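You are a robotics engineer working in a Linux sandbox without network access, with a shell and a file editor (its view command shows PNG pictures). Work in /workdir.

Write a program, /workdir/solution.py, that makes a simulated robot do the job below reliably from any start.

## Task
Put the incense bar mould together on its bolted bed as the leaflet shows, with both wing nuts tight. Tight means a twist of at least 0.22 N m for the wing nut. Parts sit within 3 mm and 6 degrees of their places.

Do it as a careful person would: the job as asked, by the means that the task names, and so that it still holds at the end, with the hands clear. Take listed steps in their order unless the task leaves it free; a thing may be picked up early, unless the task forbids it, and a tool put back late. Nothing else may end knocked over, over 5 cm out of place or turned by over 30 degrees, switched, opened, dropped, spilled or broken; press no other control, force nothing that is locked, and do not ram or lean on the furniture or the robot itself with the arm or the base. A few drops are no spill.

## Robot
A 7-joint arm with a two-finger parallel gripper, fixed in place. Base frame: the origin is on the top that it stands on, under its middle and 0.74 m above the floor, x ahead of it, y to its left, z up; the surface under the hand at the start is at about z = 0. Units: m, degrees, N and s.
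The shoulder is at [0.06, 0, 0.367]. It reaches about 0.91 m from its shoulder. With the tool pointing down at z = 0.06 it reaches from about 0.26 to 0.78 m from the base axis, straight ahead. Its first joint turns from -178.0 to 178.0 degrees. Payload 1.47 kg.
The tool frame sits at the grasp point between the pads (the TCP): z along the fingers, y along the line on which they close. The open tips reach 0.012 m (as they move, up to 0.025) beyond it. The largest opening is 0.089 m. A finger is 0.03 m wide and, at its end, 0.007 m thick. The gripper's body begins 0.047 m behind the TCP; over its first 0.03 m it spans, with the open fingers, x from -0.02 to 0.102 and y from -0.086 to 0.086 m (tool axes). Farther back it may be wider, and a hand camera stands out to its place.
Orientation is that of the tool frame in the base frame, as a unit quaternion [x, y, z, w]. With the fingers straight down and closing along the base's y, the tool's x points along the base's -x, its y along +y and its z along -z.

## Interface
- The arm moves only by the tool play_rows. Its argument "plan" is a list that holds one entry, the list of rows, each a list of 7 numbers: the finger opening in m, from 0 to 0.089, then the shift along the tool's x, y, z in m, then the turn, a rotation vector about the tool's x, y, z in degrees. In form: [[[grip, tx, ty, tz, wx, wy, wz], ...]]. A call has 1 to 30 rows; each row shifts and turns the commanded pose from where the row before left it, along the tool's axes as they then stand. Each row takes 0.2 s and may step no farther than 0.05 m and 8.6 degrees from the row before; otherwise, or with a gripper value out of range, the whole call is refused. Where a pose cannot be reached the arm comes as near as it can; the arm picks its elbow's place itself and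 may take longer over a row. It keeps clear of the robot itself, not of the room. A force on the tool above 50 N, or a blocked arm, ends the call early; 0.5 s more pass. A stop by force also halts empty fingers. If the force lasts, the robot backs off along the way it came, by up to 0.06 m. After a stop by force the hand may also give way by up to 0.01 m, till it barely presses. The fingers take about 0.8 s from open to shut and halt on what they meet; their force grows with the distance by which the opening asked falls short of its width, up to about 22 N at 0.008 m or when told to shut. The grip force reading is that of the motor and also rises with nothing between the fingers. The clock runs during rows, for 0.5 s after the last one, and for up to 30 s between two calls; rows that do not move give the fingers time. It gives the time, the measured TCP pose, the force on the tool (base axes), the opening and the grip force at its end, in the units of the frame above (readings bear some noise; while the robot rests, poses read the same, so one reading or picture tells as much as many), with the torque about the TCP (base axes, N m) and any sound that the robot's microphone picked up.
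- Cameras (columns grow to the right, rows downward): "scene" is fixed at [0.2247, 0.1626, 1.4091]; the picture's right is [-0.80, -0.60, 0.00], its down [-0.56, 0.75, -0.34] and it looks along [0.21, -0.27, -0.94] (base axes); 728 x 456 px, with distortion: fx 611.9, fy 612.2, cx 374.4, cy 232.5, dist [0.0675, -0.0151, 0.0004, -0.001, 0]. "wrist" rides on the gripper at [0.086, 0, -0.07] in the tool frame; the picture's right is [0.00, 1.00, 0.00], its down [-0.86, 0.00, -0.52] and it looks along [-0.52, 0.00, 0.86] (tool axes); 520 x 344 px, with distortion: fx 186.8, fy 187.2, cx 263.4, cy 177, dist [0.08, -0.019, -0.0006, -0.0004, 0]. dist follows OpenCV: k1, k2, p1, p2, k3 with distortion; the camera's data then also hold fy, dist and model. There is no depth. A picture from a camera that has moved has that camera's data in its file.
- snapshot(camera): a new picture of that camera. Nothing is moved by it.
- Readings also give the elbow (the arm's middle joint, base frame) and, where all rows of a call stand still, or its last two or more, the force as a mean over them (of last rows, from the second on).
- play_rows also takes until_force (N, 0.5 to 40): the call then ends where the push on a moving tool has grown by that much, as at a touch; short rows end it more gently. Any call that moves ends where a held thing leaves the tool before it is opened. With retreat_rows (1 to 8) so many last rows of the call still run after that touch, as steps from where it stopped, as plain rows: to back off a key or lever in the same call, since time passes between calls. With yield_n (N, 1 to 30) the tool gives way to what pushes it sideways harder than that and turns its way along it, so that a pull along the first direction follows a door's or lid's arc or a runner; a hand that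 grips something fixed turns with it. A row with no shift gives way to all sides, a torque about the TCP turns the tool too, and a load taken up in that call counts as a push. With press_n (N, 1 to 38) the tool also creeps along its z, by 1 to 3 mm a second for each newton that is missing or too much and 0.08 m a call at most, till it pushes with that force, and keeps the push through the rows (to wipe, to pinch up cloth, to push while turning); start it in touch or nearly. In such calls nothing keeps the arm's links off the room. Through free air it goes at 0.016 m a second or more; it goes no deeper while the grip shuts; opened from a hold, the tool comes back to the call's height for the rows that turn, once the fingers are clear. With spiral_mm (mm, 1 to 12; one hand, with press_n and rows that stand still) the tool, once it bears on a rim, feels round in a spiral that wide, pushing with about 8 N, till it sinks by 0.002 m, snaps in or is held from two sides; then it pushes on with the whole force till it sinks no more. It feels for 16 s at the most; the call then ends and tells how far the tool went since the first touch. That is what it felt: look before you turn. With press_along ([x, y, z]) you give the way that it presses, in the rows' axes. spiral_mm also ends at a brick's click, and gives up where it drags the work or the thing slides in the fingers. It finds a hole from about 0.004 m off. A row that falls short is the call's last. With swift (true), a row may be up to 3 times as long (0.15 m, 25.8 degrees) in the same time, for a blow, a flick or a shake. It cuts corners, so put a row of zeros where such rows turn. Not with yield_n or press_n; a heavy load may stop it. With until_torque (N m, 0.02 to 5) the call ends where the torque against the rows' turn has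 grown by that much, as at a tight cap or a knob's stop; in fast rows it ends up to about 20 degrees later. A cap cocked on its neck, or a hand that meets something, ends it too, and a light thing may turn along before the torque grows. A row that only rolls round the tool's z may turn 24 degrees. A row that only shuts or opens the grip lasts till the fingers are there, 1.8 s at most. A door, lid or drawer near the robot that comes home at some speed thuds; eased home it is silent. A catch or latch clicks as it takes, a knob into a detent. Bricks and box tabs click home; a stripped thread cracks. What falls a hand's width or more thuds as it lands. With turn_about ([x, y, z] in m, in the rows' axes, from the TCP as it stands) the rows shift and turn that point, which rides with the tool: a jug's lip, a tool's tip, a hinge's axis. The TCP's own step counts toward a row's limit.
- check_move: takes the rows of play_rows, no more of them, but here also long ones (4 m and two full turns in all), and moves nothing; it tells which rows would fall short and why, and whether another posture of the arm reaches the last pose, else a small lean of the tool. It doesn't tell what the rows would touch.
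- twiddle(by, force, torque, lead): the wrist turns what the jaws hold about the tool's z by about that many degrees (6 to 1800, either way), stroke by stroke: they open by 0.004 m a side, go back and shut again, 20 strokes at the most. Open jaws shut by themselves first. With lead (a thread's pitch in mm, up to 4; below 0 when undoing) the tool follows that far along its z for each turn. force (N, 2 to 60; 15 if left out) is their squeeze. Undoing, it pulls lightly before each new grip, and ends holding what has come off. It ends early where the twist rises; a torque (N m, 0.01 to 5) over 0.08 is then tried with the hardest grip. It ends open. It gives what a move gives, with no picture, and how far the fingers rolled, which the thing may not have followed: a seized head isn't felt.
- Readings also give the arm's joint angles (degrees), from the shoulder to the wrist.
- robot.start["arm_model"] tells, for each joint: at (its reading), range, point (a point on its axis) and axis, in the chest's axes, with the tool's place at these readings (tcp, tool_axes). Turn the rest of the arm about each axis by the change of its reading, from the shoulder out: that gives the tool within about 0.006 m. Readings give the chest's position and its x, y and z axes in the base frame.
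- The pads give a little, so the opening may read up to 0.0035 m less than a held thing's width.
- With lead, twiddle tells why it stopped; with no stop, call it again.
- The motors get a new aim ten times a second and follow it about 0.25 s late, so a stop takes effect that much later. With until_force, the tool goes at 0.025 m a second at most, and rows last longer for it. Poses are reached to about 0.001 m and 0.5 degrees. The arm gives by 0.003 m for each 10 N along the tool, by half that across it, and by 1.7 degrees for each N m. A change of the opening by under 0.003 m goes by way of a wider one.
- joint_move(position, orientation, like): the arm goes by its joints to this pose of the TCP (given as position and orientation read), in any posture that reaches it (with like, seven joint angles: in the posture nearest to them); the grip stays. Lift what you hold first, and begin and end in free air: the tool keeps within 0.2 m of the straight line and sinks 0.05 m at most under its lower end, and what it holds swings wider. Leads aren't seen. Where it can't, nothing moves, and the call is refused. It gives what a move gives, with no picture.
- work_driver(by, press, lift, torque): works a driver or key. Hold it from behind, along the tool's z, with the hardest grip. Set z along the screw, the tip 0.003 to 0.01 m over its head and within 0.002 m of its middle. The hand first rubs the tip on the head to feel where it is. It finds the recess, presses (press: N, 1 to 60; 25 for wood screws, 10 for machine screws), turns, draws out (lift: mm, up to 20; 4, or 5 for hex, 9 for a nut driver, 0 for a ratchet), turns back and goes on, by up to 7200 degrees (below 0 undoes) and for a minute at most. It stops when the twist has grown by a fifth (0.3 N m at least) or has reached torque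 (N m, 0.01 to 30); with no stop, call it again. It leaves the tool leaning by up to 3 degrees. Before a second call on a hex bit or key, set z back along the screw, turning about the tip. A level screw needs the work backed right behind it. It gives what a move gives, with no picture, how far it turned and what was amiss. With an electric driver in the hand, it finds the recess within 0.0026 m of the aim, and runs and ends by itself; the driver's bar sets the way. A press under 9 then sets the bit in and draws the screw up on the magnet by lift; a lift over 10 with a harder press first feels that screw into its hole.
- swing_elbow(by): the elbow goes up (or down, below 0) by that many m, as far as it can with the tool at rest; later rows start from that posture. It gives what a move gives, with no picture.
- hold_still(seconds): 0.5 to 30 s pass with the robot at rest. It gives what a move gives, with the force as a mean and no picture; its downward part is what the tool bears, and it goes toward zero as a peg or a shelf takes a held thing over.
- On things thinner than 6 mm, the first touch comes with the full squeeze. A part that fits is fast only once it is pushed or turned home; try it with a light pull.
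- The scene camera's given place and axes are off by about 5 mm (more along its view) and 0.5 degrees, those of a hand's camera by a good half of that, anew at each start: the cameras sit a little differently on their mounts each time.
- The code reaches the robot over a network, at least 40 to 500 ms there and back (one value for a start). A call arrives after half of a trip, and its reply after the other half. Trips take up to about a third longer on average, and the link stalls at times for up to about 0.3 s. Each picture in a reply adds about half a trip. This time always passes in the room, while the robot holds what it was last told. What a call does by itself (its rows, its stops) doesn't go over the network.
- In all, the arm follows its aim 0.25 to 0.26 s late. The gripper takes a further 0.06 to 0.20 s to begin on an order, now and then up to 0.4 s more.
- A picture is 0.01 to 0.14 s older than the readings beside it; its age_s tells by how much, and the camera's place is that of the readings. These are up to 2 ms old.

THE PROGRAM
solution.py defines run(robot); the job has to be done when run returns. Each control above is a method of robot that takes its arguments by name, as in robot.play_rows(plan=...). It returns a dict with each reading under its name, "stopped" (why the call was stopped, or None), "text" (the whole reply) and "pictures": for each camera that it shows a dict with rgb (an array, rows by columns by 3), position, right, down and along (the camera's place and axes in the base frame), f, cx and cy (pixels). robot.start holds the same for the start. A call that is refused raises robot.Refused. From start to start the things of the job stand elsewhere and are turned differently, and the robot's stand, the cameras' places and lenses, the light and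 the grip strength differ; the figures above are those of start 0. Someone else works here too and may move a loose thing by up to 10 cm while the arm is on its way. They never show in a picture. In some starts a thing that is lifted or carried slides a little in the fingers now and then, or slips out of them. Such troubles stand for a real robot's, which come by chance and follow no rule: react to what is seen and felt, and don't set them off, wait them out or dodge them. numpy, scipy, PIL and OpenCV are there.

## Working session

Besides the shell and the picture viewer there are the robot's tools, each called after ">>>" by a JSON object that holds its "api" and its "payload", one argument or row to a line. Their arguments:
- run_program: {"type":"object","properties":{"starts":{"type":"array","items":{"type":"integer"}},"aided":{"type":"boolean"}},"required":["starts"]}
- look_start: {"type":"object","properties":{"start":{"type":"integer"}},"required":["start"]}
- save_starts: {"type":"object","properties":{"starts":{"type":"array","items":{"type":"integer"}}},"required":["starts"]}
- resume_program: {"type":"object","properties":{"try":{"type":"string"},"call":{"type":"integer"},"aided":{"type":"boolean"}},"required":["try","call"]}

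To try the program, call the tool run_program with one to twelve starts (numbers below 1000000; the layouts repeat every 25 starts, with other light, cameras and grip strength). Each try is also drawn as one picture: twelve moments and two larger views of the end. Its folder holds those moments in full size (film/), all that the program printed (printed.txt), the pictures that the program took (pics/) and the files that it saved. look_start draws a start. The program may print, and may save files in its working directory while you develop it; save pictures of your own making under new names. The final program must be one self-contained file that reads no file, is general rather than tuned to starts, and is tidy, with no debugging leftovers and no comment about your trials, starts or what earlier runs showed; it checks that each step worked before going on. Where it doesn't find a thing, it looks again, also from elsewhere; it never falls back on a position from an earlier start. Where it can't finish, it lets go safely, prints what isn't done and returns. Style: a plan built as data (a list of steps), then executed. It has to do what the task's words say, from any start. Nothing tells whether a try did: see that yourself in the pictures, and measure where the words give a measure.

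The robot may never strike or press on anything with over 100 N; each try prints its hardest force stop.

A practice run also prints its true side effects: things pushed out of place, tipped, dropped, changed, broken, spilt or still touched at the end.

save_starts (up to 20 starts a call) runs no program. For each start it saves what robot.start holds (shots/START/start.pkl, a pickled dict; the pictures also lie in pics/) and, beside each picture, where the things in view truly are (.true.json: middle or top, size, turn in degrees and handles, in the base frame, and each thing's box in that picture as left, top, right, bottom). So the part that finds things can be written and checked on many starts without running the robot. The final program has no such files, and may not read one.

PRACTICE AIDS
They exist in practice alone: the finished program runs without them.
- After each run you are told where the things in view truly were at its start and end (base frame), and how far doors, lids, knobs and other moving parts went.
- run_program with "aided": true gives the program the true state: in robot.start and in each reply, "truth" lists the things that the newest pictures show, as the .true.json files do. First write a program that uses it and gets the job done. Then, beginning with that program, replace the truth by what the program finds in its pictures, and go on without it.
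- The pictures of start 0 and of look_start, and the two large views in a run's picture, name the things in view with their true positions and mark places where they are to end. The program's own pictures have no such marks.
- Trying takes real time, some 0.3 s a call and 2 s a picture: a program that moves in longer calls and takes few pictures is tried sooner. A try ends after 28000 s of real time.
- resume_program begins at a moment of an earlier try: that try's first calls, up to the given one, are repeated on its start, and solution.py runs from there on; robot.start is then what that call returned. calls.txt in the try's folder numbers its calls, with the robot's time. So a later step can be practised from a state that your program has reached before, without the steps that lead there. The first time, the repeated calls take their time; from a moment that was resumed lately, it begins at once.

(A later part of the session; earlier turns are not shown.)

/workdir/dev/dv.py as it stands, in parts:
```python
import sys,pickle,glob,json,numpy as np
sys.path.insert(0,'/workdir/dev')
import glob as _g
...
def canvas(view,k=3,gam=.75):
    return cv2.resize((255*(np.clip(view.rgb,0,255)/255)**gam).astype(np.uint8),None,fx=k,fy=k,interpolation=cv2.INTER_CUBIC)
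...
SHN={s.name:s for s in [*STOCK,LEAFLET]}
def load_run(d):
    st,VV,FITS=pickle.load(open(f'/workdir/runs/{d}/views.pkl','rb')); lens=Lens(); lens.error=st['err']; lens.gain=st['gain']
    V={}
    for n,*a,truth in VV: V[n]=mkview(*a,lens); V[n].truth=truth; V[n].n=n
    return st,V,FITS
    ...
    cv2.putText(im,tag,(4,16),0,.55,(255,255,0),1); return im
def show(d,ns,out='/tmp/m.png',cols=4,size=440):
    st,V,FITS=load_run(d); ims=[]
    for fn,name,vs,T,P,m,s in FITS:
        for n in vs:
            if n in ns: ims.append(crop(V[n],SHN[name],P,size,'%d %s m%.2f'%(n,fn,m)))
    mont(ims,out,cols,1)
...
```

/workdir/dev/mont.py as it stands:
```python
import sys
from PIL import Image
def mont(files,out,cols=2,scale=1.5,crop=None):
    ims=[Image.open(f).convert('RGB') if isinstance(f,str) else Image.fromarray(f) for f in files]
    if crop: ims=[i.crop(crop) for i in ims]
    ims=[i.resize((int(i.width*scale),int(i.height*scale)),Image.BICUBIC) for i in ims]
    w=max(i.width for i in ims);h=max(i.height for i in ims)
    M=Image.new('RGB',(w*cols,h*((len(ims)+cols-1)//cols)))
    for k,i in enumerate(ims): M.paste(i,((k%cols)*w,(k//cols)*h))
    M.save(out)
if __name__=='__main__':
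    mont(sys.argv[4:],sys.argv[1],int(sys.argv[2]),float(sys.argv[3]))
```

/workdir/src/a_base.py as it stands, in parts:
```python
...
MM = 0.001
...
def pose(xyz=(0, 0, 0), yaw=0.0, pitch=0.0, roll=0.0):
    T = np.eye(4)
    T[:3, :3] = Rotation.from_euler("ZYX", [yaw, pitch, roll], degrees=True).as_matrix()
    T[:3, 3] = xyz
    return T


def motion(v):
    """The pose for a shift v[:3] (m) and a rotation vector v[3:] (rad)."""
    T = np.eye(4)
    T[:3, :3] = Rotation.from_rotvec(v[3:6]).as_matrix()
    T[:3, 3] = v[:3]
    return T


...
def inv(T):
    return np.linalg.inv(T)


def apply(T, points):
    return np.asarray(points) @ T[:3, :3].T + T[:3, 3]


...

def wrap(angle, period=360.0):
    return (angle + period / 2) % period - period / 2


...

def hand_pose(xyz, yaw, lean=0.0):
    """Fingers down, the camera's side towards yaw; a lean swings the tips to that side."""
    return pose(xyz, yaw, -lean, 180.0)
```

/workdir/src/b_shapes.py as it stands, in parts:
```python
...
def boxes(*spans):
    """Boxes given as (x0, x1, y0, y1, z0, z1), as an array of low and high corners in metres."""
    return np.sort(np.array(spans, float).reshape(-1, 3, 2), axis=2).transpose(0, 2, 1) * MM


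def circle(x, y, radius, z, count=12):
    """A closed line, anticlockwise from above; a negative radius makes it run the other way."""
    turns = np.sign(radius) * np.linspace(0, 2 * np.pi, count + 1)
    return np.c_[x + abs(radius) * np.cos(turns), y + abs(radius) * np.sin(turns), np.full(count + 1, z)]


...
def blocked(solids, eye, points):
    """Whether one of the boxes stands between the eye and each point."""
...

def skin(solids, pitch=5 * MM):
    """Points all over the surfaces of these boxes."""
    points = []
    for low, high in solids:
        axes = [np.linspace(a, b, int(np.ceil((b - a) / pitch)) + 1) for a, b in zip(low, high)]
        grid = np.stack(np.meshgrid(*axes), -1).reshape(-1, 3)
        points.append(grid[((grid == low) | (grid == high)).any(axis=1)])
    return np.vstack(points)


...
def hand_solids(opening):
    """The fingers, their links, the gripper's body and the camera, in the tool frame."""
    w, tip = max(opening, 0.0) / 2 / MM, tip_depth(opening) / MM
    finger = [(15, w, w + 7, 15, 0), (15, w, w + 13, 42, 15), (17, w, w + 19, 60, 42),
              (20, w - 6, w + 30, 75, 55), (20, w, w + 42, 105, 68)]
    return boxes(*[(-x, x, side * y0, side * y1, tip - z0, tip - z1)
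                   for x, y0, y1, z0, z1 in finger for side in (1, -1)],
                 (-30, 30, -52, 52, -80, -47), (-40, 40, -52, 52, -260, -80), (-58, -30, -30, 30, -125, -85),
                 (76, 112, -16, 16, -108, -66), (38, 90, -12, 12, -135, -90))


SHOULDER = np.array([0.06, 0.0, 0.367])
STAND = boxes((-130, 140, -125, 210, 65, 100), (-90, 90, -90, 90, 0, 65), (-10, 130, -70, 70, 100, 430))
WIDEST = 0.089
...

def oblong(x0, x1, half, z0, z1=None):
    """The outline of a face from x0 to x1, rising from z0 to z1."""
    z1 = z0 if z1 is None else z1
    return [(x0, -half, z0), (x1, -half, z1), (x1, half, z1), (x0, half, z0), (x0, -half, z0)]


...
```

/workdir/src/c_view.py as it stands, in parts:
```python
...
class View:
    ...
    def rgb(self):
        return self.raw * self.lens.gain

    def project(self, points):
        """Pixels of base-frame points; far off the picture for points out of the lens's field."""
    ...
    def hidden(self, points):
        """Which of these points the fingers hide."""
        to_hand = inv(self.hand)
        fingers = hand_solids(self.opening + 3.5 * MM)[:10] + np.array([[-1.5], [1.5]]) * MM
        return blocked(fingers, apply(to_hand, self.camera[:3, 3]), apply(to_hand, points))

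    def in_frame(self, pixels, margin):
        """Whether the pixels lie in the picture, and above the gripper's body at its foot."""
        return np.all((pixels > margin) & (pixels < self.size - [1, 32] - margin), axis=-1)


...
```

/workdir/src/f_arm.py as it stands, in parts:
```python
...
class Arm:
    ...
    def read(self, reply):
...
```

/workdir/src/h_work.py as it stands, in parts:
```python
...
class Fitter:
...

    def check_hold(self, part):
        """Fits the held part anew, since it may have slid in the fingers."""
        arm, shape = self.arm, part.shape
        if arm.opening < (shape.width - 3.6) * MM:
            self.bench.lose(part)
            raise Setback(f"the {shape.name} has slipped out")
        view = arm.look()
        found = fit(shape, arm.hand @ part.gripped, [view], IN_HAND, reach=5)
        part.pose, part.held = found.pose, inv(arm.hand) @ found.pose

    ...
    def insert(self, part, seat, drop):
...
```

```bash
cd /workdir; python - <<'E'
import sys; sys.path.insert(0,'/workdir/dev')
from dv import *
ims=[]
for s,n0 in ((1,309),(4,81),(9,54),(9,141)):
    st,V,F=load_run('014_start%d'%s)
    ns=[n for n in V if n>n0][:3]
    for n in ns[:2]:
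        im=canvas(V[n],1.5); cv2.putText(im,'%d %d'%(s,n),(5,20),0,.7,(255,255,0),2); ims.append(im)
    print(s,n0,[(t['name'],t['centre'],t['yaw'],t['tilt']) for t in V[ns[1]].truth if t['tilt']>3])
mont(ims,'/tmp/m.png',2,1)
E
```

```text
1 309 [('rammer', [0.465, -0.361, 0.014], -136.0, 105)]
4 81 []
9 54 []
9 141 [('mould wall', [0.592, 0.31, 0.02], -132.0, 90)]
```

View /tmp/m.png

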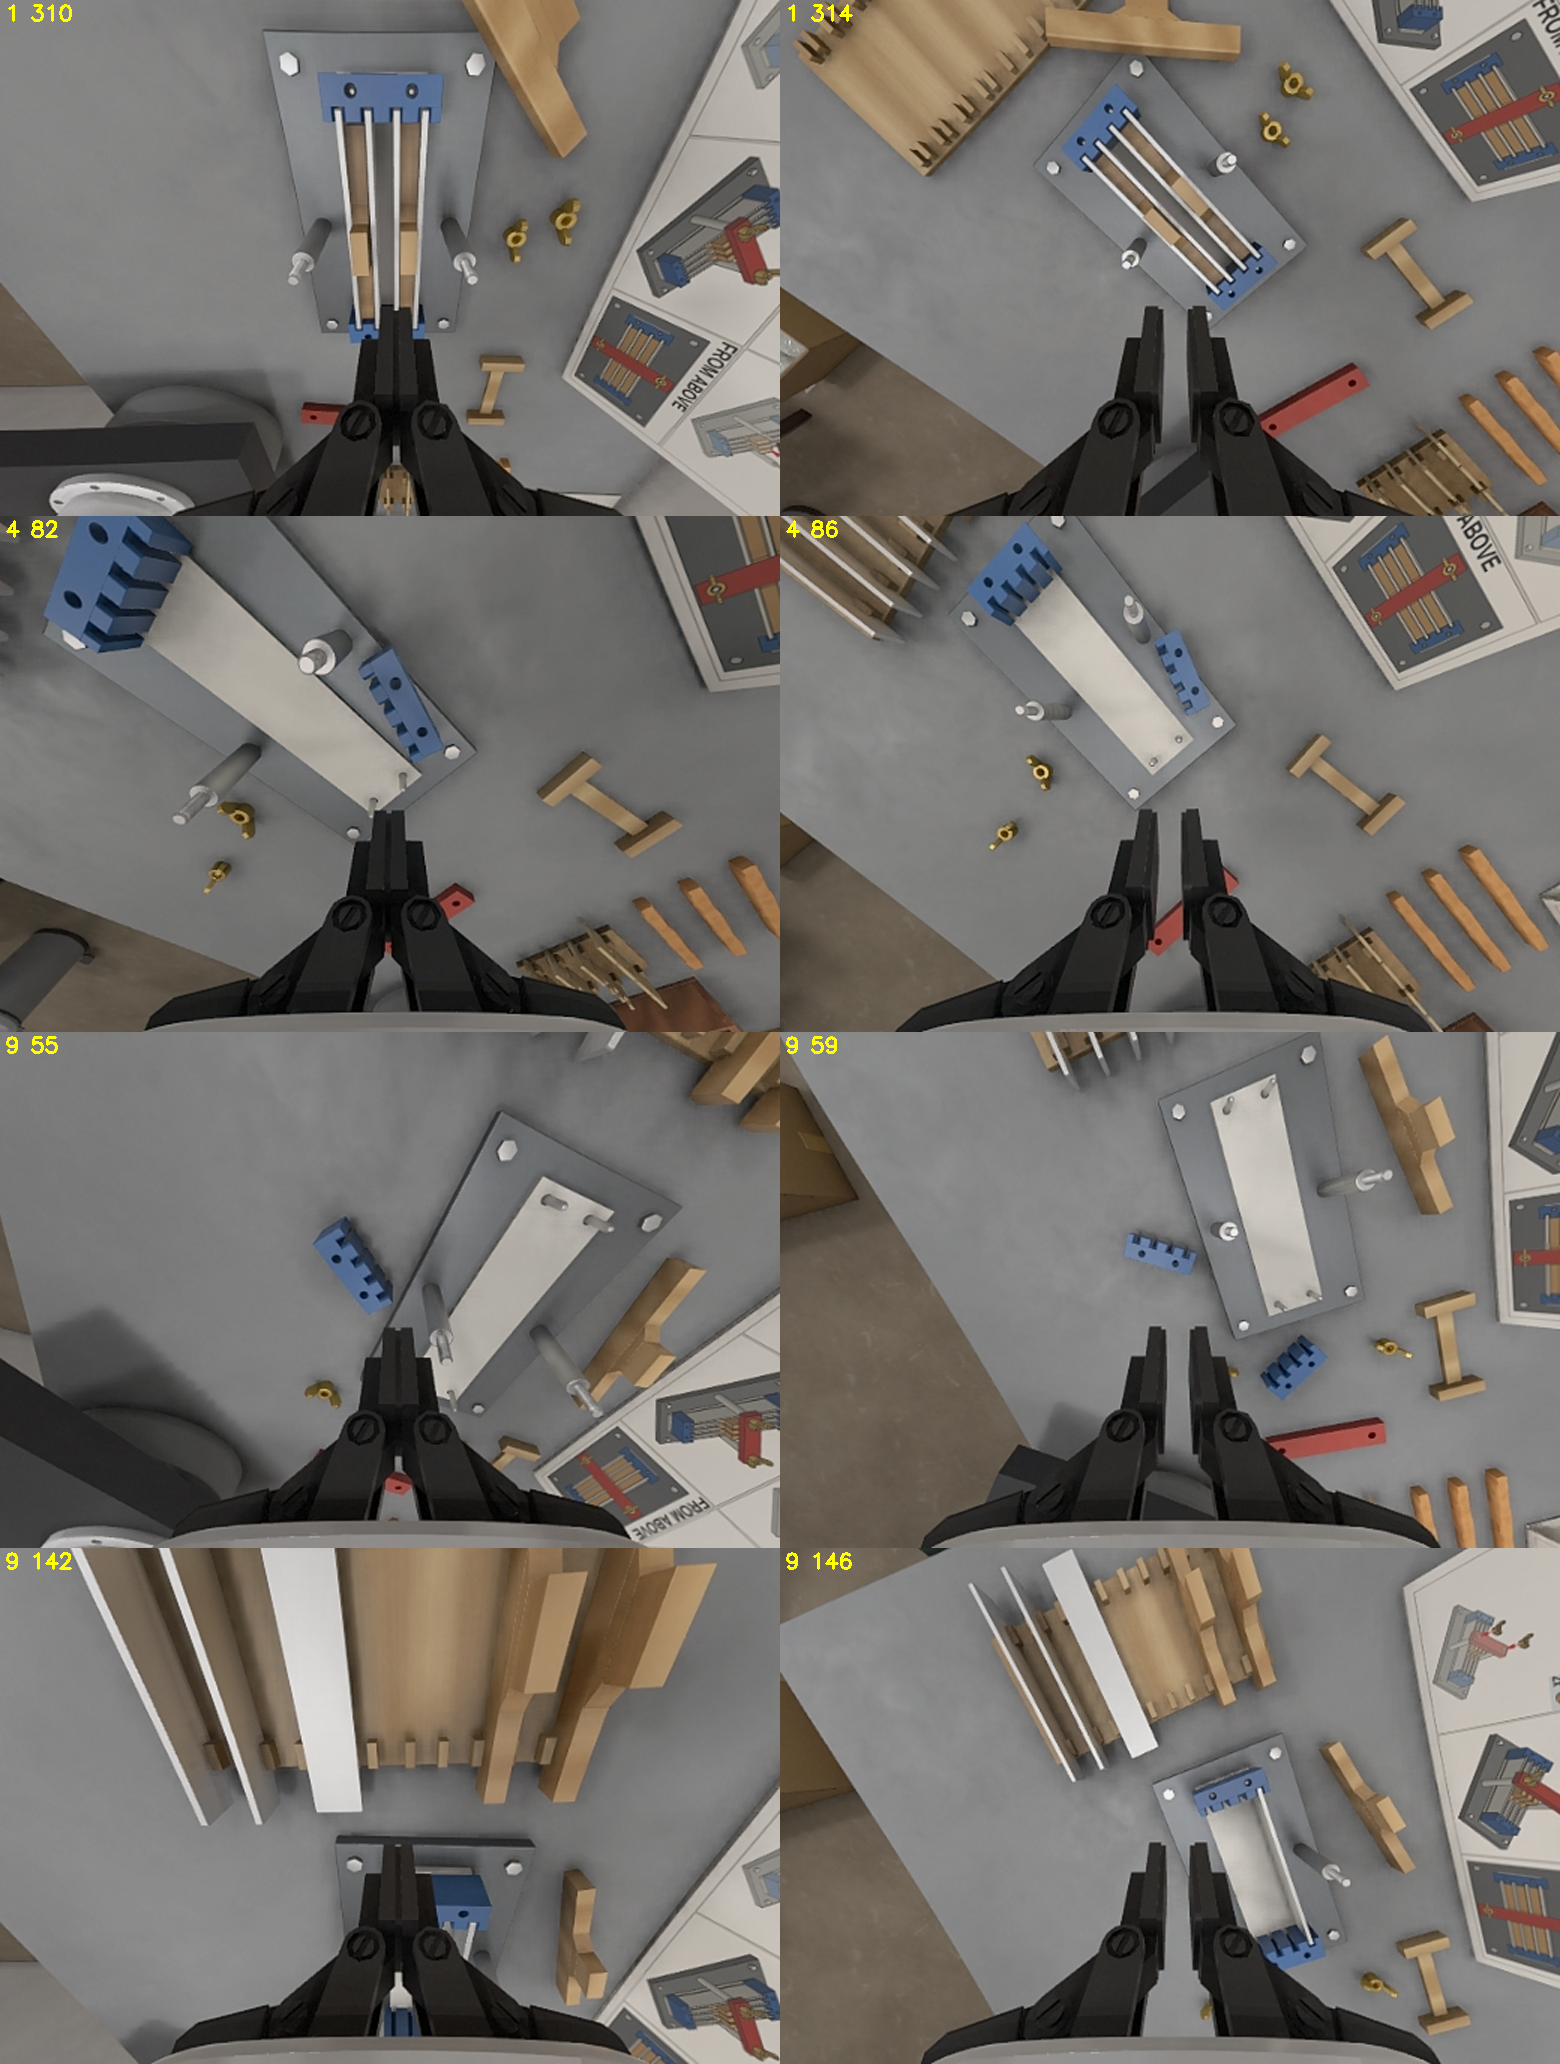

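```bash
cd /workdir; python - <<'E'
import sys; sys.path.insert(0,'/workdir/dev')
from dv import *
ims=[]
for s in (3,6,8,10,2):
    st,V,F=load_run('014_start%d'%s)
    hs=[f for f in F if f[0]=='check_hold' and f[1]=='wall']
    for f in (hs[1],hs[-1]):
        v=V[f[2][0]]; held=inv(v.hand)@f[4]
        t=min([t for t in v.truth if t['name']=='mould wall'],key=lambda t:np.linalg.norm(t['centre']-f[4][:3,3]))
        im=canvas(v,3)[:,(263-25)*3:(263+25)*3].copy(); cv2.putText(im,'%d %d'%(s,v.n),(5,20),0,.6,(255,255,0),2); cv2.putText(im,'t%d o%.0f'%(t['tilt'],held[0,3]*1000),(5,45),0,.6,(255,255,0),2); ims.append(im)
mont(ims,'/tmp/m.png',10,1)
E
```

```text
(no output)
```

View /tmp/m.png

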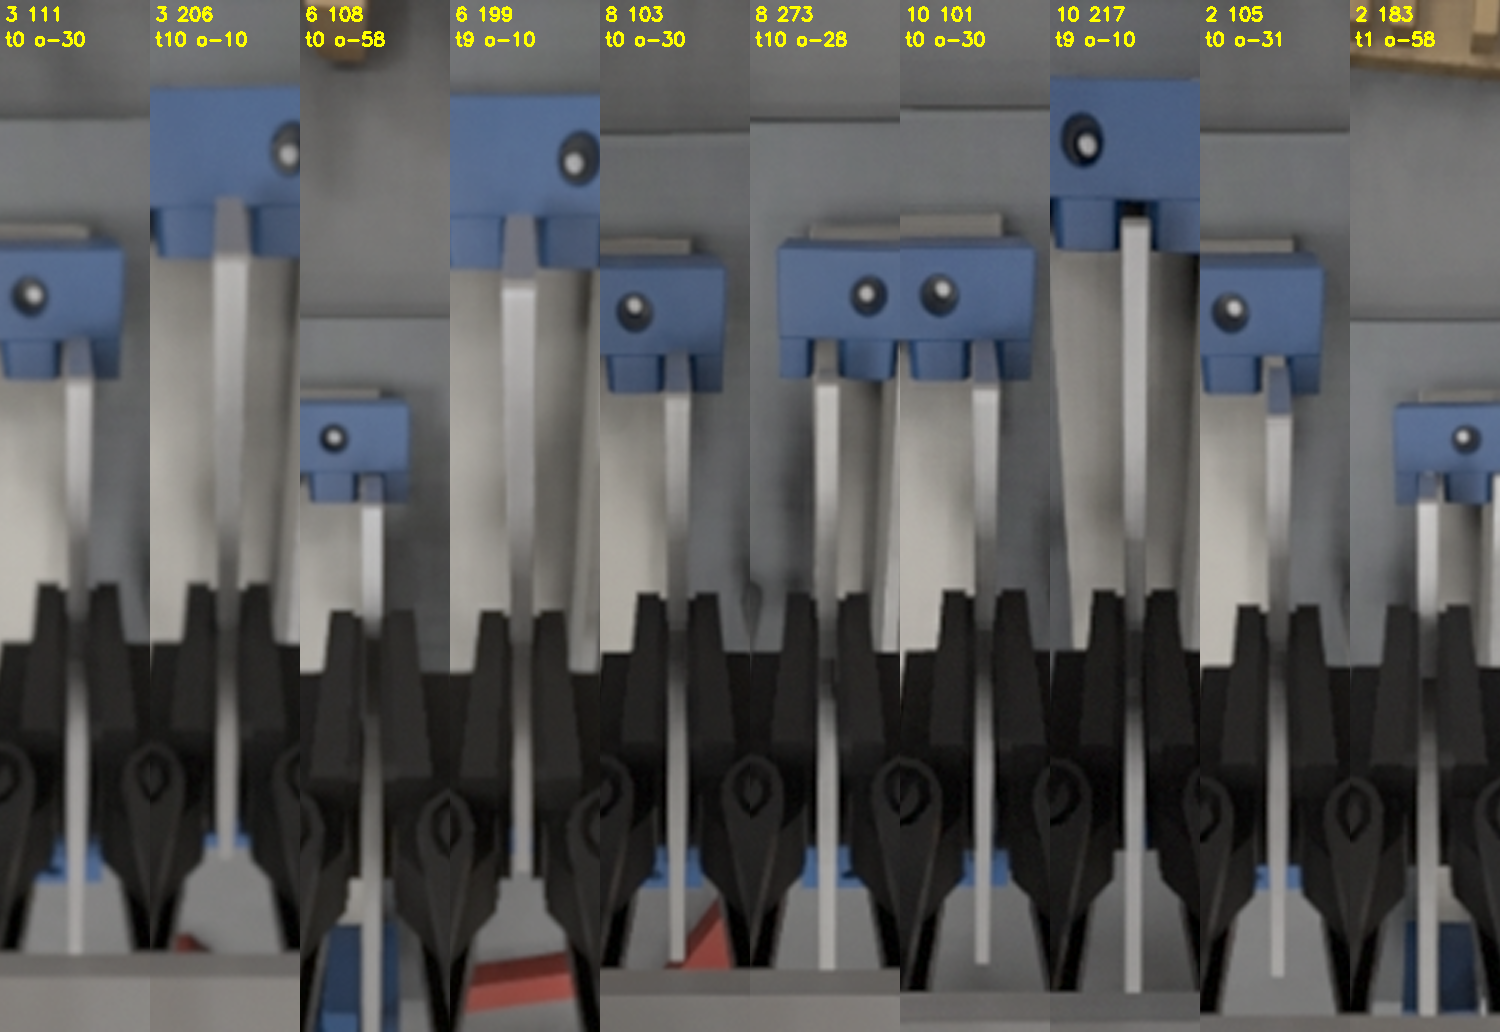

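```bash
cd /workdir; python - <<'E'
import sys; sys.path.insert(0,'/workdir/dev')
from dv import *
TN={'liner':'mould liner','wall':'mould wall'}
for s in (0,1,2,3,4,6,7,8,9,10):
    st,V,F=load_run('014_start%d'%s); out=[]; prev=None
    for f in F:
        if f[0]=='check_hold' and prev!='check_hold':
            v=V[f[2][0]]; sh=SHN[f[1]]; G=f[3]
            c=apply(G,[0,0,sh.size[2]/2])
            ts=[t for t in v.truth if t['name']==TN.get(f[1],f[1])]
            if ts:
                t=min(ts,key=lambda t:np.linalg.norm(t['centre']-c)); d=G[:3,:3].T@(t['centre']-c)*1000
                held=inv(v.hand)@G
                out.append('%s(%.0f):%.0f,%.0f,t%d'%(f[1][:4],held[0,3]*1000,d[0],d[2],t['tilt']))
        prev=f[0]
    print(s,' '.join(out))
E
cat dev/kin.py; python - <<'E'
import pickle
s=pickle.load(open('/workdir/shots/0/start.pkl','rb')); print(s['arm_model']); print(s.keys())
E
```

```text
0 line(-46):-0,-0,t0 end (0):-1,0,t0 end (0):1,0,t0 wall(-30):2,0,t1 wall(-11):1,0,t0 wall(-10):2,0,t0 wall(-58):1,-0,t1 ramm(0):-1,0,t1 ramm(-14):1,0,t1 ramm(-14):1,0,t0 pres(-10):-8,-14,t47
1 line(-45):0,-6,t6 end (0):0,-0,t1 end (-10):-0,-0,t0 wall(-30):-1,0,t0 wall(-11):-2,-0,t0 wall(-10):-2,0,t0 wall(-30):0,-0,t0 ramm(0):-1,-0,t0 ramm(-0):-1,-1,t0 pres(-30):0,-0,t0 wing(0):0,1,t1
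2 line(-45):1,0,t0 end (0):0,1,t0 end (-0):-0,-0,t0 wall(-31):-1,0,t0 wall(-10):-1,-0,t0 wall(-9):-2,0,t0 wall(-58):-1,-0,t0 ramm(0):-0,1,t1 ramm(-13):-1,0,t0 ramm(-14):-1,-0,t0 pres(-1):0,0,t0 wing(-0):1,1,t0
3 line(-46):0,0,t0 end (1):-1,-0,t0 end (1):1,0,t0 wall(-30):1,0,t0 wall(-10):1,0,t1
4 line(-45):0,0,t0 end (0):-2,-0,t0 wall(-29):1,-0,t0 wall(-9):1,0,t0 wall(-20):2,0,t0 wall(-30):-1,-2,t3
6 line(-45):1,-0,t0 end (0):1,-3,t0 end (0):-0,-1,t1 wall(-58):1,-0,t1 wall(-10):2,-2,t1
7 line(-45):0,-4,t4 end (0):-2,0,t0 wall(-30):2,-3,t4 wall(-9):1,1,t0 wall(-10):2,-2,t1 wall(-30):-0,-1,t2 ramm(0):-0,0,t0
8 line(-46):-1,0,t0 end (0):-2,0,t0 end (-0):-0,-0,t0 wall(-30):-0,0,t0 wall(-9):-1,-0,t0 wall(-9):0,-0,t0 wall(-30):1,0,t0
9 line(-45):-0,-4,t4 end (-1):-1,1,t0 end (1):1,0,t0 wall(-30):2,0,t0 wall(-10):1,-0,t0
10 line(-45):-1,-0,t0 end (-0):-0,0,t0 end (-1):0,-0,t0 wall(-30):1,-0,t0 wall(-9):1,-0,t0 wall(-10):0,0,t0
import numpy as np
from scipy.spatial.transform import Rotation as Rot
JP=np.array([[.06,0,.367],[.06,0,.367],[.06,0,.66],[.1125,0,.66],[.035,0,1.0025],[.035,0,1.0025],[-.041,0,1.0995]])
JA=np.array([[0,0,1.],[0,1,0],[0,0,1],[0,1,0],[0,0,1],[0,1,0],[0,0,1]])
TP=np.array([-.041,0,1.2493]); TR=np.diag([-1.,-1,1])
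LO=np.array([-175,-116,-175,-3,-175,-95,-175.]);HI=np.array([175,118,175,181,175,178,175.])
def fk(q):
    R=np.eye(3);t=np.zeros(3);P=[];A=[]
    for i in range(7):
        P.append(R@JP[i]+t);A.append(R@JA[i])
        Q=Rot.from_rotvec(np.radians(q[i])*JA[i]).as_matrix()
        t=t+R@(JP[i]-Q@JP[i]);R=R@Q
    return R@TP+t,R@TR,np.array(P),np.array(A)
def ik(p,R,q0,rest=None,it=80):
    q=np.array(q0,float)
    for k in range(it):
        pp,RR,P,A=fk(q)
        e=np.r_[p-pp,0.3*Rot.from_matrix(R@RR.T).as_rotvec()]
        J=np.vstack([np.cross(A,pp-P).T,0.3*A.T])
        Ji=J.T@np.linalg.inv(J@J.T+1e-4*np.eye(6))
        dq=Ji@e
        if k<it-15:
            n=np.zeros(7);n[2]=-np.radians(q[2]);dq+=0.3*(n-Ji@J@n)
        dq*=min(1,0.3/max(1e-9,abs(dq).max()))
        q=np.clip(q+np.degrees(dq),LO+3,HI-3)
    return q,np.linalg.norm(e)
def seed(p,R):
    az=np.degrees(np.arctan2(p[1],p[0]-.06)); yaw=np.degrees(np.arctan2(R[1,0],R[0,0]))
    return [az,20,0,110,0,50,(az-yaw+180)%360-180]
{'at': [-100.75, -46.88, 62.45, 119.34, 40.37, 87.68, 129.88], 'range': [[-175.0, 175.0], [-116.0, 118.0], [-175.0, 175.0], [-3.0, 181.0], [-175.0, 175.0], [-95.0, 178.0], [-175.0, 175.0]], 'point': [[0.06, 0.0, 0.0], [0.06, 0.0, 0.0], [0.0999, 0.2101, 0.2003], [0.1425, 0.1851, 0.218], [0.4022, -0.047, 0.2631], [0.4022, -0.047, 0.2631], [0.4509, -0.1053, 0.1661]], 'axis': [[0.0, 0.0, 1.0], [0.9824, -0.1866, 0.0], [0.1362, 0.7171, 0.6835], [0.5674, 0.5091, -0.6472], [0.6411, -0.7663, -0.0407], [0.767, 0.6417, -0.0001], [-0.0001, 0.0001, -1.0]], 'slides': [False, False, False, False, False, False, False], 'tcp': [0.4509, -0.1053, 0.0163], 'tool_axes': [[-1.0, -0.0007, 0.0001], [-0.0007, 1.0, 0.0001], [-0.0001, 0.0001, -1.0]]}
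dict_keys(['stopped', 'text', 'time_s', 'position', 'orientation', 'ft_force', 'ft_torque', 'width', 'finger_force', 'joint angles', 'elbow', 'chest position', 'chest axes', 'pictures', 'arm_model'])
```

```bash
cd /workdir; cp -r src src_old; python - <<'E'
import sys; sys.path.insert(0,'/workdir/dev')
from dv import *
for s in (3,8,10,2,0,1):
    st,V,F=load_run('014_start%d'%s)
    v=V[sorted(V)[1]]
    col=v.rgb[300:,int(v.centre[0])-10:int(v.centre[0])+10].mean(axis=(1,2))
    v=V[[f for f in F if f[0]=='check_hold' and f[1]=='wall'][1][2][0]]
    g=v.rgb[300:,int(v.centre[0])-22:int(v.centre[0])+22].mean(axis=(2)); d=abs(np.diff(g,axis=0)).mean(1)
    r=300+np.argmax(d)+.5
    out=[]
    for x in (28,30,32,34,36,38): out.append(v.project(apply(v.hand,np.array([x,0,-47])*MM))[1])
    print(s,r,np.round(out))
E
```

```text
3 317.5 [315. 311. 306. 302. 297. 293.]
8 331.5 [321. 317. 313. 309. 305. 300.]
10 330.5 [327. 323. 319. 315. 311. 306.]
2 337.5 [331. 327. 323. 319. 315. 310.]
0 316.5 [309. 305. 300. 296. 291. 287.]
1 325.5 [354. 350. 346. 342. 338. 334.]
```

```bash
cd /workdir; python - <<'E'
import sys; sys.path.insert(0,'/workdir/dev')
from dv import *
ims=[]
for s,name in ((2,'wing nut'),(1,'wing nut'),(2,'end comb'),(2,'rammer')):
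    st,V,F=load_run('014_start%d'%s)
    hs=[f for f in F if f[0] in('check_place',) and f[1]==name]
    for f in (hs[0],hs[1]):
        v=V[f[2][0]]; c=v.project(apply(f[4],[0,0,.012])); r=45 if 'nut' in name else 100
        k=380/2/r; M=np.array([[k,0,190-k*c[0]],[0,k,190-k*c[1]]])
        ims.append(cv2.warpAffine((255*(np.clip(v.rgb,0,255)/255)**.7).astype(np.uint8),M,(380,380),flags=cv2.INTER_CUBIC))
st,V,F=load_run('014_start4'); v=V[82]
for c,r in (((80,45),60),((158,205),25)):
    k=380/2/r; M=np.array([[k,0,190-k*c[0]],[0,k,190-k*c[1]]])
    ims.append(cv2.warpAffine((255*(np.clip(v.rgb,0,255)/255)**.7).astype(np.uint8),M,(380,380),flags=cv2.INTER_CUBIC))
st,V,F=load_run('014_start9'); v=V[55]
for c,r in (((235,155),40),((215,240),20)):
    k=380/2/r; M=np.array([[k,0,190-k*c[0]],[0,k,190-k*c[1]]])
    ims.append(cv2.warpAffine((255*(np.clip(v.rgb,0,255)/255)**.7).astype(np.uint8),M,(380,380),flags=cv2.INTER_CUBIC))
mont(ims,'/tmp/m.png',4,1)
E
```

```text
(no output)
```

View /tmp/m.png

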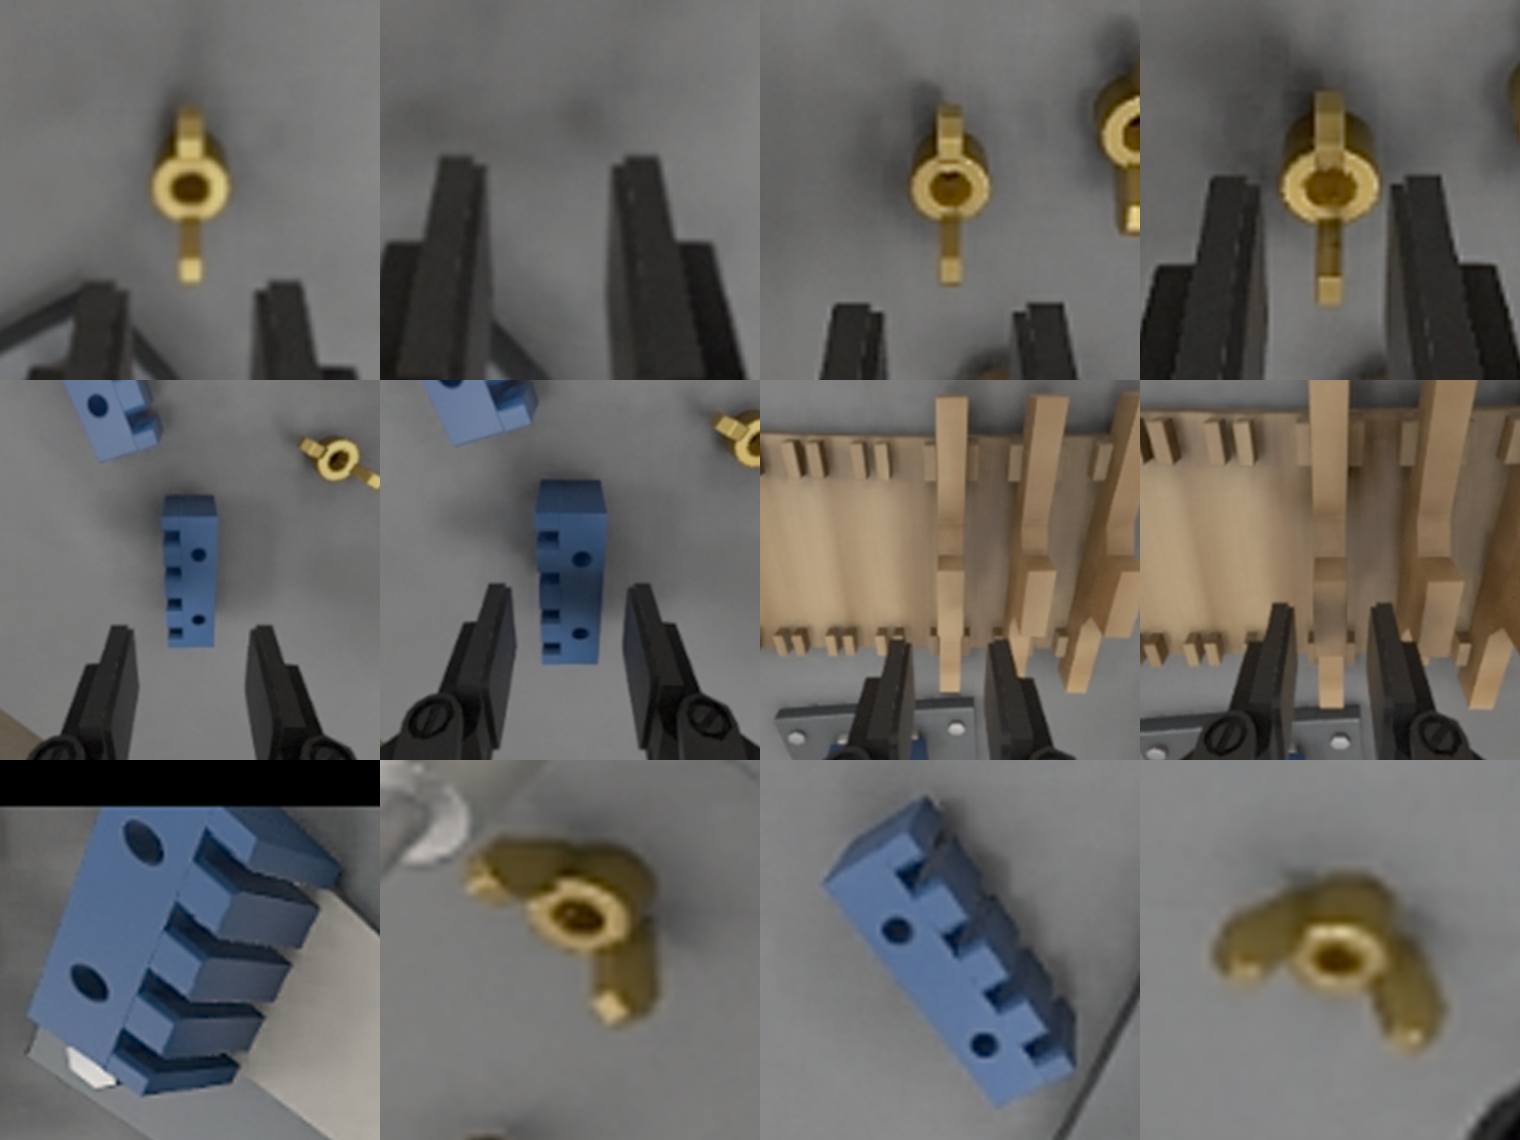

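```bash
cd /workdir; python - <<'E'
import re
a=open('src/a_base.py').read()
a=a.replace('''def wrap(angle''','''def tilt_of(T):
    """The angle between a pose's z and the upright."""
    return np.degrees(np.arccos(np.clip(T[2, 2], -1, 1)))


def wrap(angle''')
a=a.replace('''def hand_pose(xyz''','''def swing(a, b):
    """The shortest turn that brings the unit vector a onto b, as a rotation vector."""
    axis = np.cross(a, b)
    sine = np.linalg.norm(axis)
    return axis * np.arctan2(sine, np.dot(a, b)) / max(sine, 1e-12)


def turn(vector):
    return motion(np.r_[0, 0, 0, vector])


def backed(hand, gap):
    """The hand's pose, drawn back along its fingers."""
    return hand @ pose((0, 0, -gap))


def hand_pose(xyz''')
open('src/a_base.py','w').write(a)

b=open('src/b_shapes.py').read()
i=b.index('def oblong('); head=b[:i]
head=head.replace('''(-30, 30, -52, 52, -80, -47), (-40, 40, -52, 52, -260, -80),''','''(-27, 27, -52, 52, -80, -47), (-42, 42, -52, 52, -290, -80),''')
head=head.replace('''STAND = boxes((-130, 140, -125, 210, 65, 100), (-90, 90, -90, 90, 0, 65), (-10, 130, -70, 70, 100, 430))''',
'''STAND = boxes((-140, 150, -135, 220, 57, 110), (-100, 100, -100, 100, 0, 57), (-20, 140, -80, 80, 110, 430))''')
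head=head.replace('''def skin(solids''','''def corners(solids):
    return np.array([np.where(pick, high, low) for low, high in solids for pick in np.ndindex(2, 2, 2)])


def skin(solids''')
tail='''REST = boxes((-62, 62, -25, 25, -14, -1))


def rack_solids(y0, y1):
    """The rack's floor and its two rows of pegs, from y0 to y1."""
    return boxes((-65, 65, y0, y1, 0, 8), (42, 62, y0, y1, 8, 18), (-62, -42, y0, y1, 8, 18))


def oblong(x0, x1, half, z):
    """The outline of a level face from x0 to x1."""
    return [(x0, -half, z), (x1, -half, z), (x1, half, z), (x0, half, z), (x0, -half, z)]


def both_ends(*lines):
    return [np.array(line) * flip for line in lines for flip in ([1, 1, 1], [-1, -1, 1])]


def top(*lines):
    return [((0, 0, 1), line) for line in lines]


def bottom(*lines):
    return [((0, 0, -1), line[::-1]) for line in lines]


def flank(y, *right):
    """The face at this y, from the right half (x, z) of its outline, which runs upwards."""
    line = [(x, y, z) for x, z in right] + [(-x, y, z) for x, z in right[::-1]] + [(right[0][0], y, right[0][1])]
    return [((0, np.sign(y), 0), line[::-1] if y > 0 else line)]


def flanks(half, *right):
    return flank(half, *right) + flank(-half, *right)


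def comb_plan(z, slot):
    line = [(-36, -12), (36, -12), (36, 12)]
    for x in (27, 9, -9, -27):
        line += [(x + slot / 2, 12), (x + slot / 2, 4), (x - slot / 2, 4), (x - slot / 2, 12)]
    return [(x, y, z) for x, y in line + [(-36, 12), (-36, -12)]], circle(18, -4, -3.5, z), circle(-18, -4, -3.5, z)


def comb_teeth():
    tooth = np.array(flank(12, (6.5, 0), (6.5, 24), (5.2, 30))[0][1])
    return [((0, 1, 0), np.clip(tooth + (x, 0, 0), -36, 36)) for x in (-36, -18, 0, 18, 36)]


@dataclass(eq=False)
class Shape:
    """A kind of thing. Its origin is the middle of its underside, and x runs along it."""
    name: str
    paint: tuple            # colour of a face that looks up, where the table is (100, 100, 100)
    solids: np.ndarray
    faces: list             # (normal, outline); outlines run anticlockwise, seen from outside
    blocks: np.ndarray = None   # what the fingers may take it by, if not its solids
    levels: tuple = (0,)    # heights at which it may stand at first
    period: int = 180       # the turn about z after which it looks the same
    reversible: bool = False    # whether it is the same upside down
    lax: float = 0          # the tilt from which it still falls upright
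    width: float = 0        # across y, where the fingers take it to its seat
    spare: float = 0        # how much wider they open on their way
    tips: tuple = (0,)      # how far above its underside the fingertips may be then
    offsets: tuple = (0,)   # and how far along it from its middle
    entry: float = 0        # how far above its seat it meets the pins, slots or studs
    slotted: bool = False   # whether it has to go in between the two combs

    def __post_init__(self):
        points, tangents, normals = [], [], []
        for normal, line in self.faces:
            for a, b in itertools.pairwise(np.array(line, float)):
                length = np.linalg.norm(b - a)
                count = max(1, round(length / (1.2 if length < 20 else 3.0)))
                points += [a + (b - a) * (k + 0.5) / count for k in range(count)]
                tangents += [(b - a) / length] * count
                normals += [normal] * count
        self.rim, self.tangents, self.normals = np.array(points) * MM, np.array(tangents), np.array(normals, float)
        self.inward = np.cross(self.normals, self.tangents)
        lengthwise = abs(self.tangents[:, 0]) > 0.7
        self.weight = np.ones(len(self.rim))
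        for normal in np.unique(self.normals, axis=0):
            face = (self.normals == normal).all(axis=1)
            self.weight[face & ~lengthwise] = max(1.0, 0.4 * (face & lengthwise).sum() / (face & ~lengthwise).sum())
        self.blocks = self.solids if self.blocks is None else self.blocks
        self.size = np.ptp(corners(self.solids), axis=0)
        self.middle = corners(self.solids[:1]).mean(axis=0)
        self.skin = skin(self.solids, max(4 * MM, self.size[0] / 40))


LINER = Shape("liner", (185, 180, 171), boxes((-110, 110, -30, 30, 0, 6)),
              top(oblong(-110, 110, 30, 6), *both_ends(circle(99, 18, -3.5, 6), circle(99, -18, -3.5, 6))),
              levels=(14, 0), reversible=True, lax=25,
              width=60, spare=16, tips=(-1, 1.2), offsets=(36, 45, 60, -36), entry=28.5)
COMB = Shape("end comb", (72, 95, 135), boxes((-36, 36, -12, 12, 0, 30)),
             top(*comb_plan(30, 7.6)) + bottom(*comb_plan(0, 5)) + flank(-12, (36, 0), (36, 30)) + comb_teeth(),
             period=360, lax=12, width=24, spare=14, tips=(13, 19), offsets=(0, 18, -18), entry=22.5)
WALL = Shape("wall", (175, 170, 163), boxes((-90, 90, -2, 2, 0, 30)),
             top(oblong(-90, 90, 2, 30)) + flanks(2, (90, 0), (90, 30)),
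             levels=(8,), reversible=True,
             width=4, spare=10, tips=(17, 21), offsets=(0, 12, 28, 45), entry=30, slotted=True)
RAMMER = Shape("rammer", (152, 118, 78),
               boxes((-82, 82, -6.5, 6.5, 0, 22), (-24, 24, -6.5, 6.5, 22, 26), (-18, 18, -6.5, 6.5, 26, 47)),
               top(oblong(-18, 18, 6.5, 47), *both_ends([(18, -6.5, 30), *oblong(30, 82, 6.5, 22)[:4], (18, 6.5, 30)]))
               + flanks(6.5, (82, 0), (82, 22), (30, 22), (18, 30), (18, 47)) + bottom(oblong(-82, 82, 6.5, 0)),
               levels=(8, 0), width=13, spare=12, tips=(34,), entry=30, slotted=True)
BAR = Shape("press bar", (138, 65, 59), boxes((-72, 72, -15, 15, 0, 12)),
            top(oblong(-72, 72, 15, 12), *both_ends(circle(56, 0, -4.8, 12))) + flanks(15, (72, 0), (72, 12)),
            reversible=True, lax=45, width=30, spare=14, tips=(2.5,), offsets=(0, 15, -15, 30, -30), entry=22.5)
NUT = Shape("wing nut", (165, 140, 75),
            boxes((-7, 7, -7, 7, 0, 11), (9, 20, -2.1, 2.1, 6, 21), (-20, -9, -2.1, 2.1, 6, 21)),
            top(circle(0, 0, -4.45, 11.3, 16),
                *both_ends(circle(0, 0, 8.25, 11.3, 24)[2:11], oblong(12, 17.5, 2.1, 21.3))),
            blocks=boxes((-5, 5, -8.2, 8.2, 0, 11), (-20.5, 20.5, -2.1, 2.1, 12, 20)),
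            lax=12, width=4.2, spare=14, tips=(13,), entry=10.5)
LEAFLET = Shape("leaflet", (165, 160, 152),
                boxes(*[(-210, 210, 0.53 * z + 1, 0.53 * z + 3, z - 11, z) for z in range(11, 265, 11)]),
                top([(-210, 140, 264), (-210, 0, 0), (210, 0, 0), (210, 140, 264)]), period=360)
'''
open('src/b_shapes.py','w').write(head.rstrip('\n')+'\n'+tail+'\n\n')

c=open('src/c_view.py').read()
c=c.replace('''        """Which of these points the fingers hide."""
        to_hand = inv(self.hand)
        fingers = hand_solids(self.opening + 3.5 * MM)[:10] + np.array([[-1.5], [1.5]]) * MM
        return blocked(fingers, apply''','''        """Which of these points the fingers or the gripper's body hide."""
        to_hand = inv(self.hand)
        hand = hand_solids(self.opening + 3.5 * MM)[:11]
        hand[:10] += np.array([[-1.5], [1.5]]) * MM
        return blocked(hand, apply''')
c=c.replace('''    def in_frame(self, pixels, margin):
        """Whether the pixels lie in the picture, and above the gripper's body at its foot."""
        return np.all((pixels > margin) & (pixels < self.size - [1, 32] - margin), axis=-1)''','''    def in_frame(self, pixels, margin):
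        return np.all((pixels > margin) & (pixels < self.size - 1 - margin), axis=-1)''')
open('src/c_view.py','w').write(c)
E
grep -n "in_frame\|\.rim\|\.inward" src/*.py | grep -v b_shapes
```

```text
src/c_view.py:69:    def in_frame(self, pixels, margin):
src/d_fit.py:30:    points = apply(T, shape.rim)
src/d_fit.py:31:    shown = view.in_frame(view.project(points), 3) & ~view.hidden(points)
src/d_fit.py:39:    points = apply(T, shape.rim[shown])
src/d_fit.py:79:            points = apply(T @ motion(v * spread), shape.rim)
src/d_fit.py:100:    step = 1.3 * distance(poses[0], view.camera) / view.focus[0] * shape.inward[shown]
src/d_fit.py:103:                       for points in (shape.rim[shown] + step, shape.rim[shown] - step))
src/d_fit.py:115:    heights, counts = np.unique(shape.rim[:, 2], return_counts=True)
src/d_fit.py:116:    main = abs(shape.rim[:, 2] - heights[counts.argmax()]) < 4 * MM
src/d_fit.py:121:    plan = (likeness(colours_at(view, pixels), shape.paint) * view.in_frame(pixels, 0)).astype(np.float32)
src/d_fit.py:122:    radius = int(np.linalg.norm(shape.rim[main, :2], axis=1).max() / pitch) + 3
src/d_fit.py:127:            cells = apply(pose(yaw=yaw), shape.rim[main] / pitch + side * 1.1 * shape.inward[main]) + radius
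src/e_bed.py:25:            if view.in_frame(heads, 4).all() and sample(spots, heads).min() > 0.02:
src/e_bed.py:39:    if not view.in_frame(pixel, reach + 2) or view.hidden(point[None])[0]:
```

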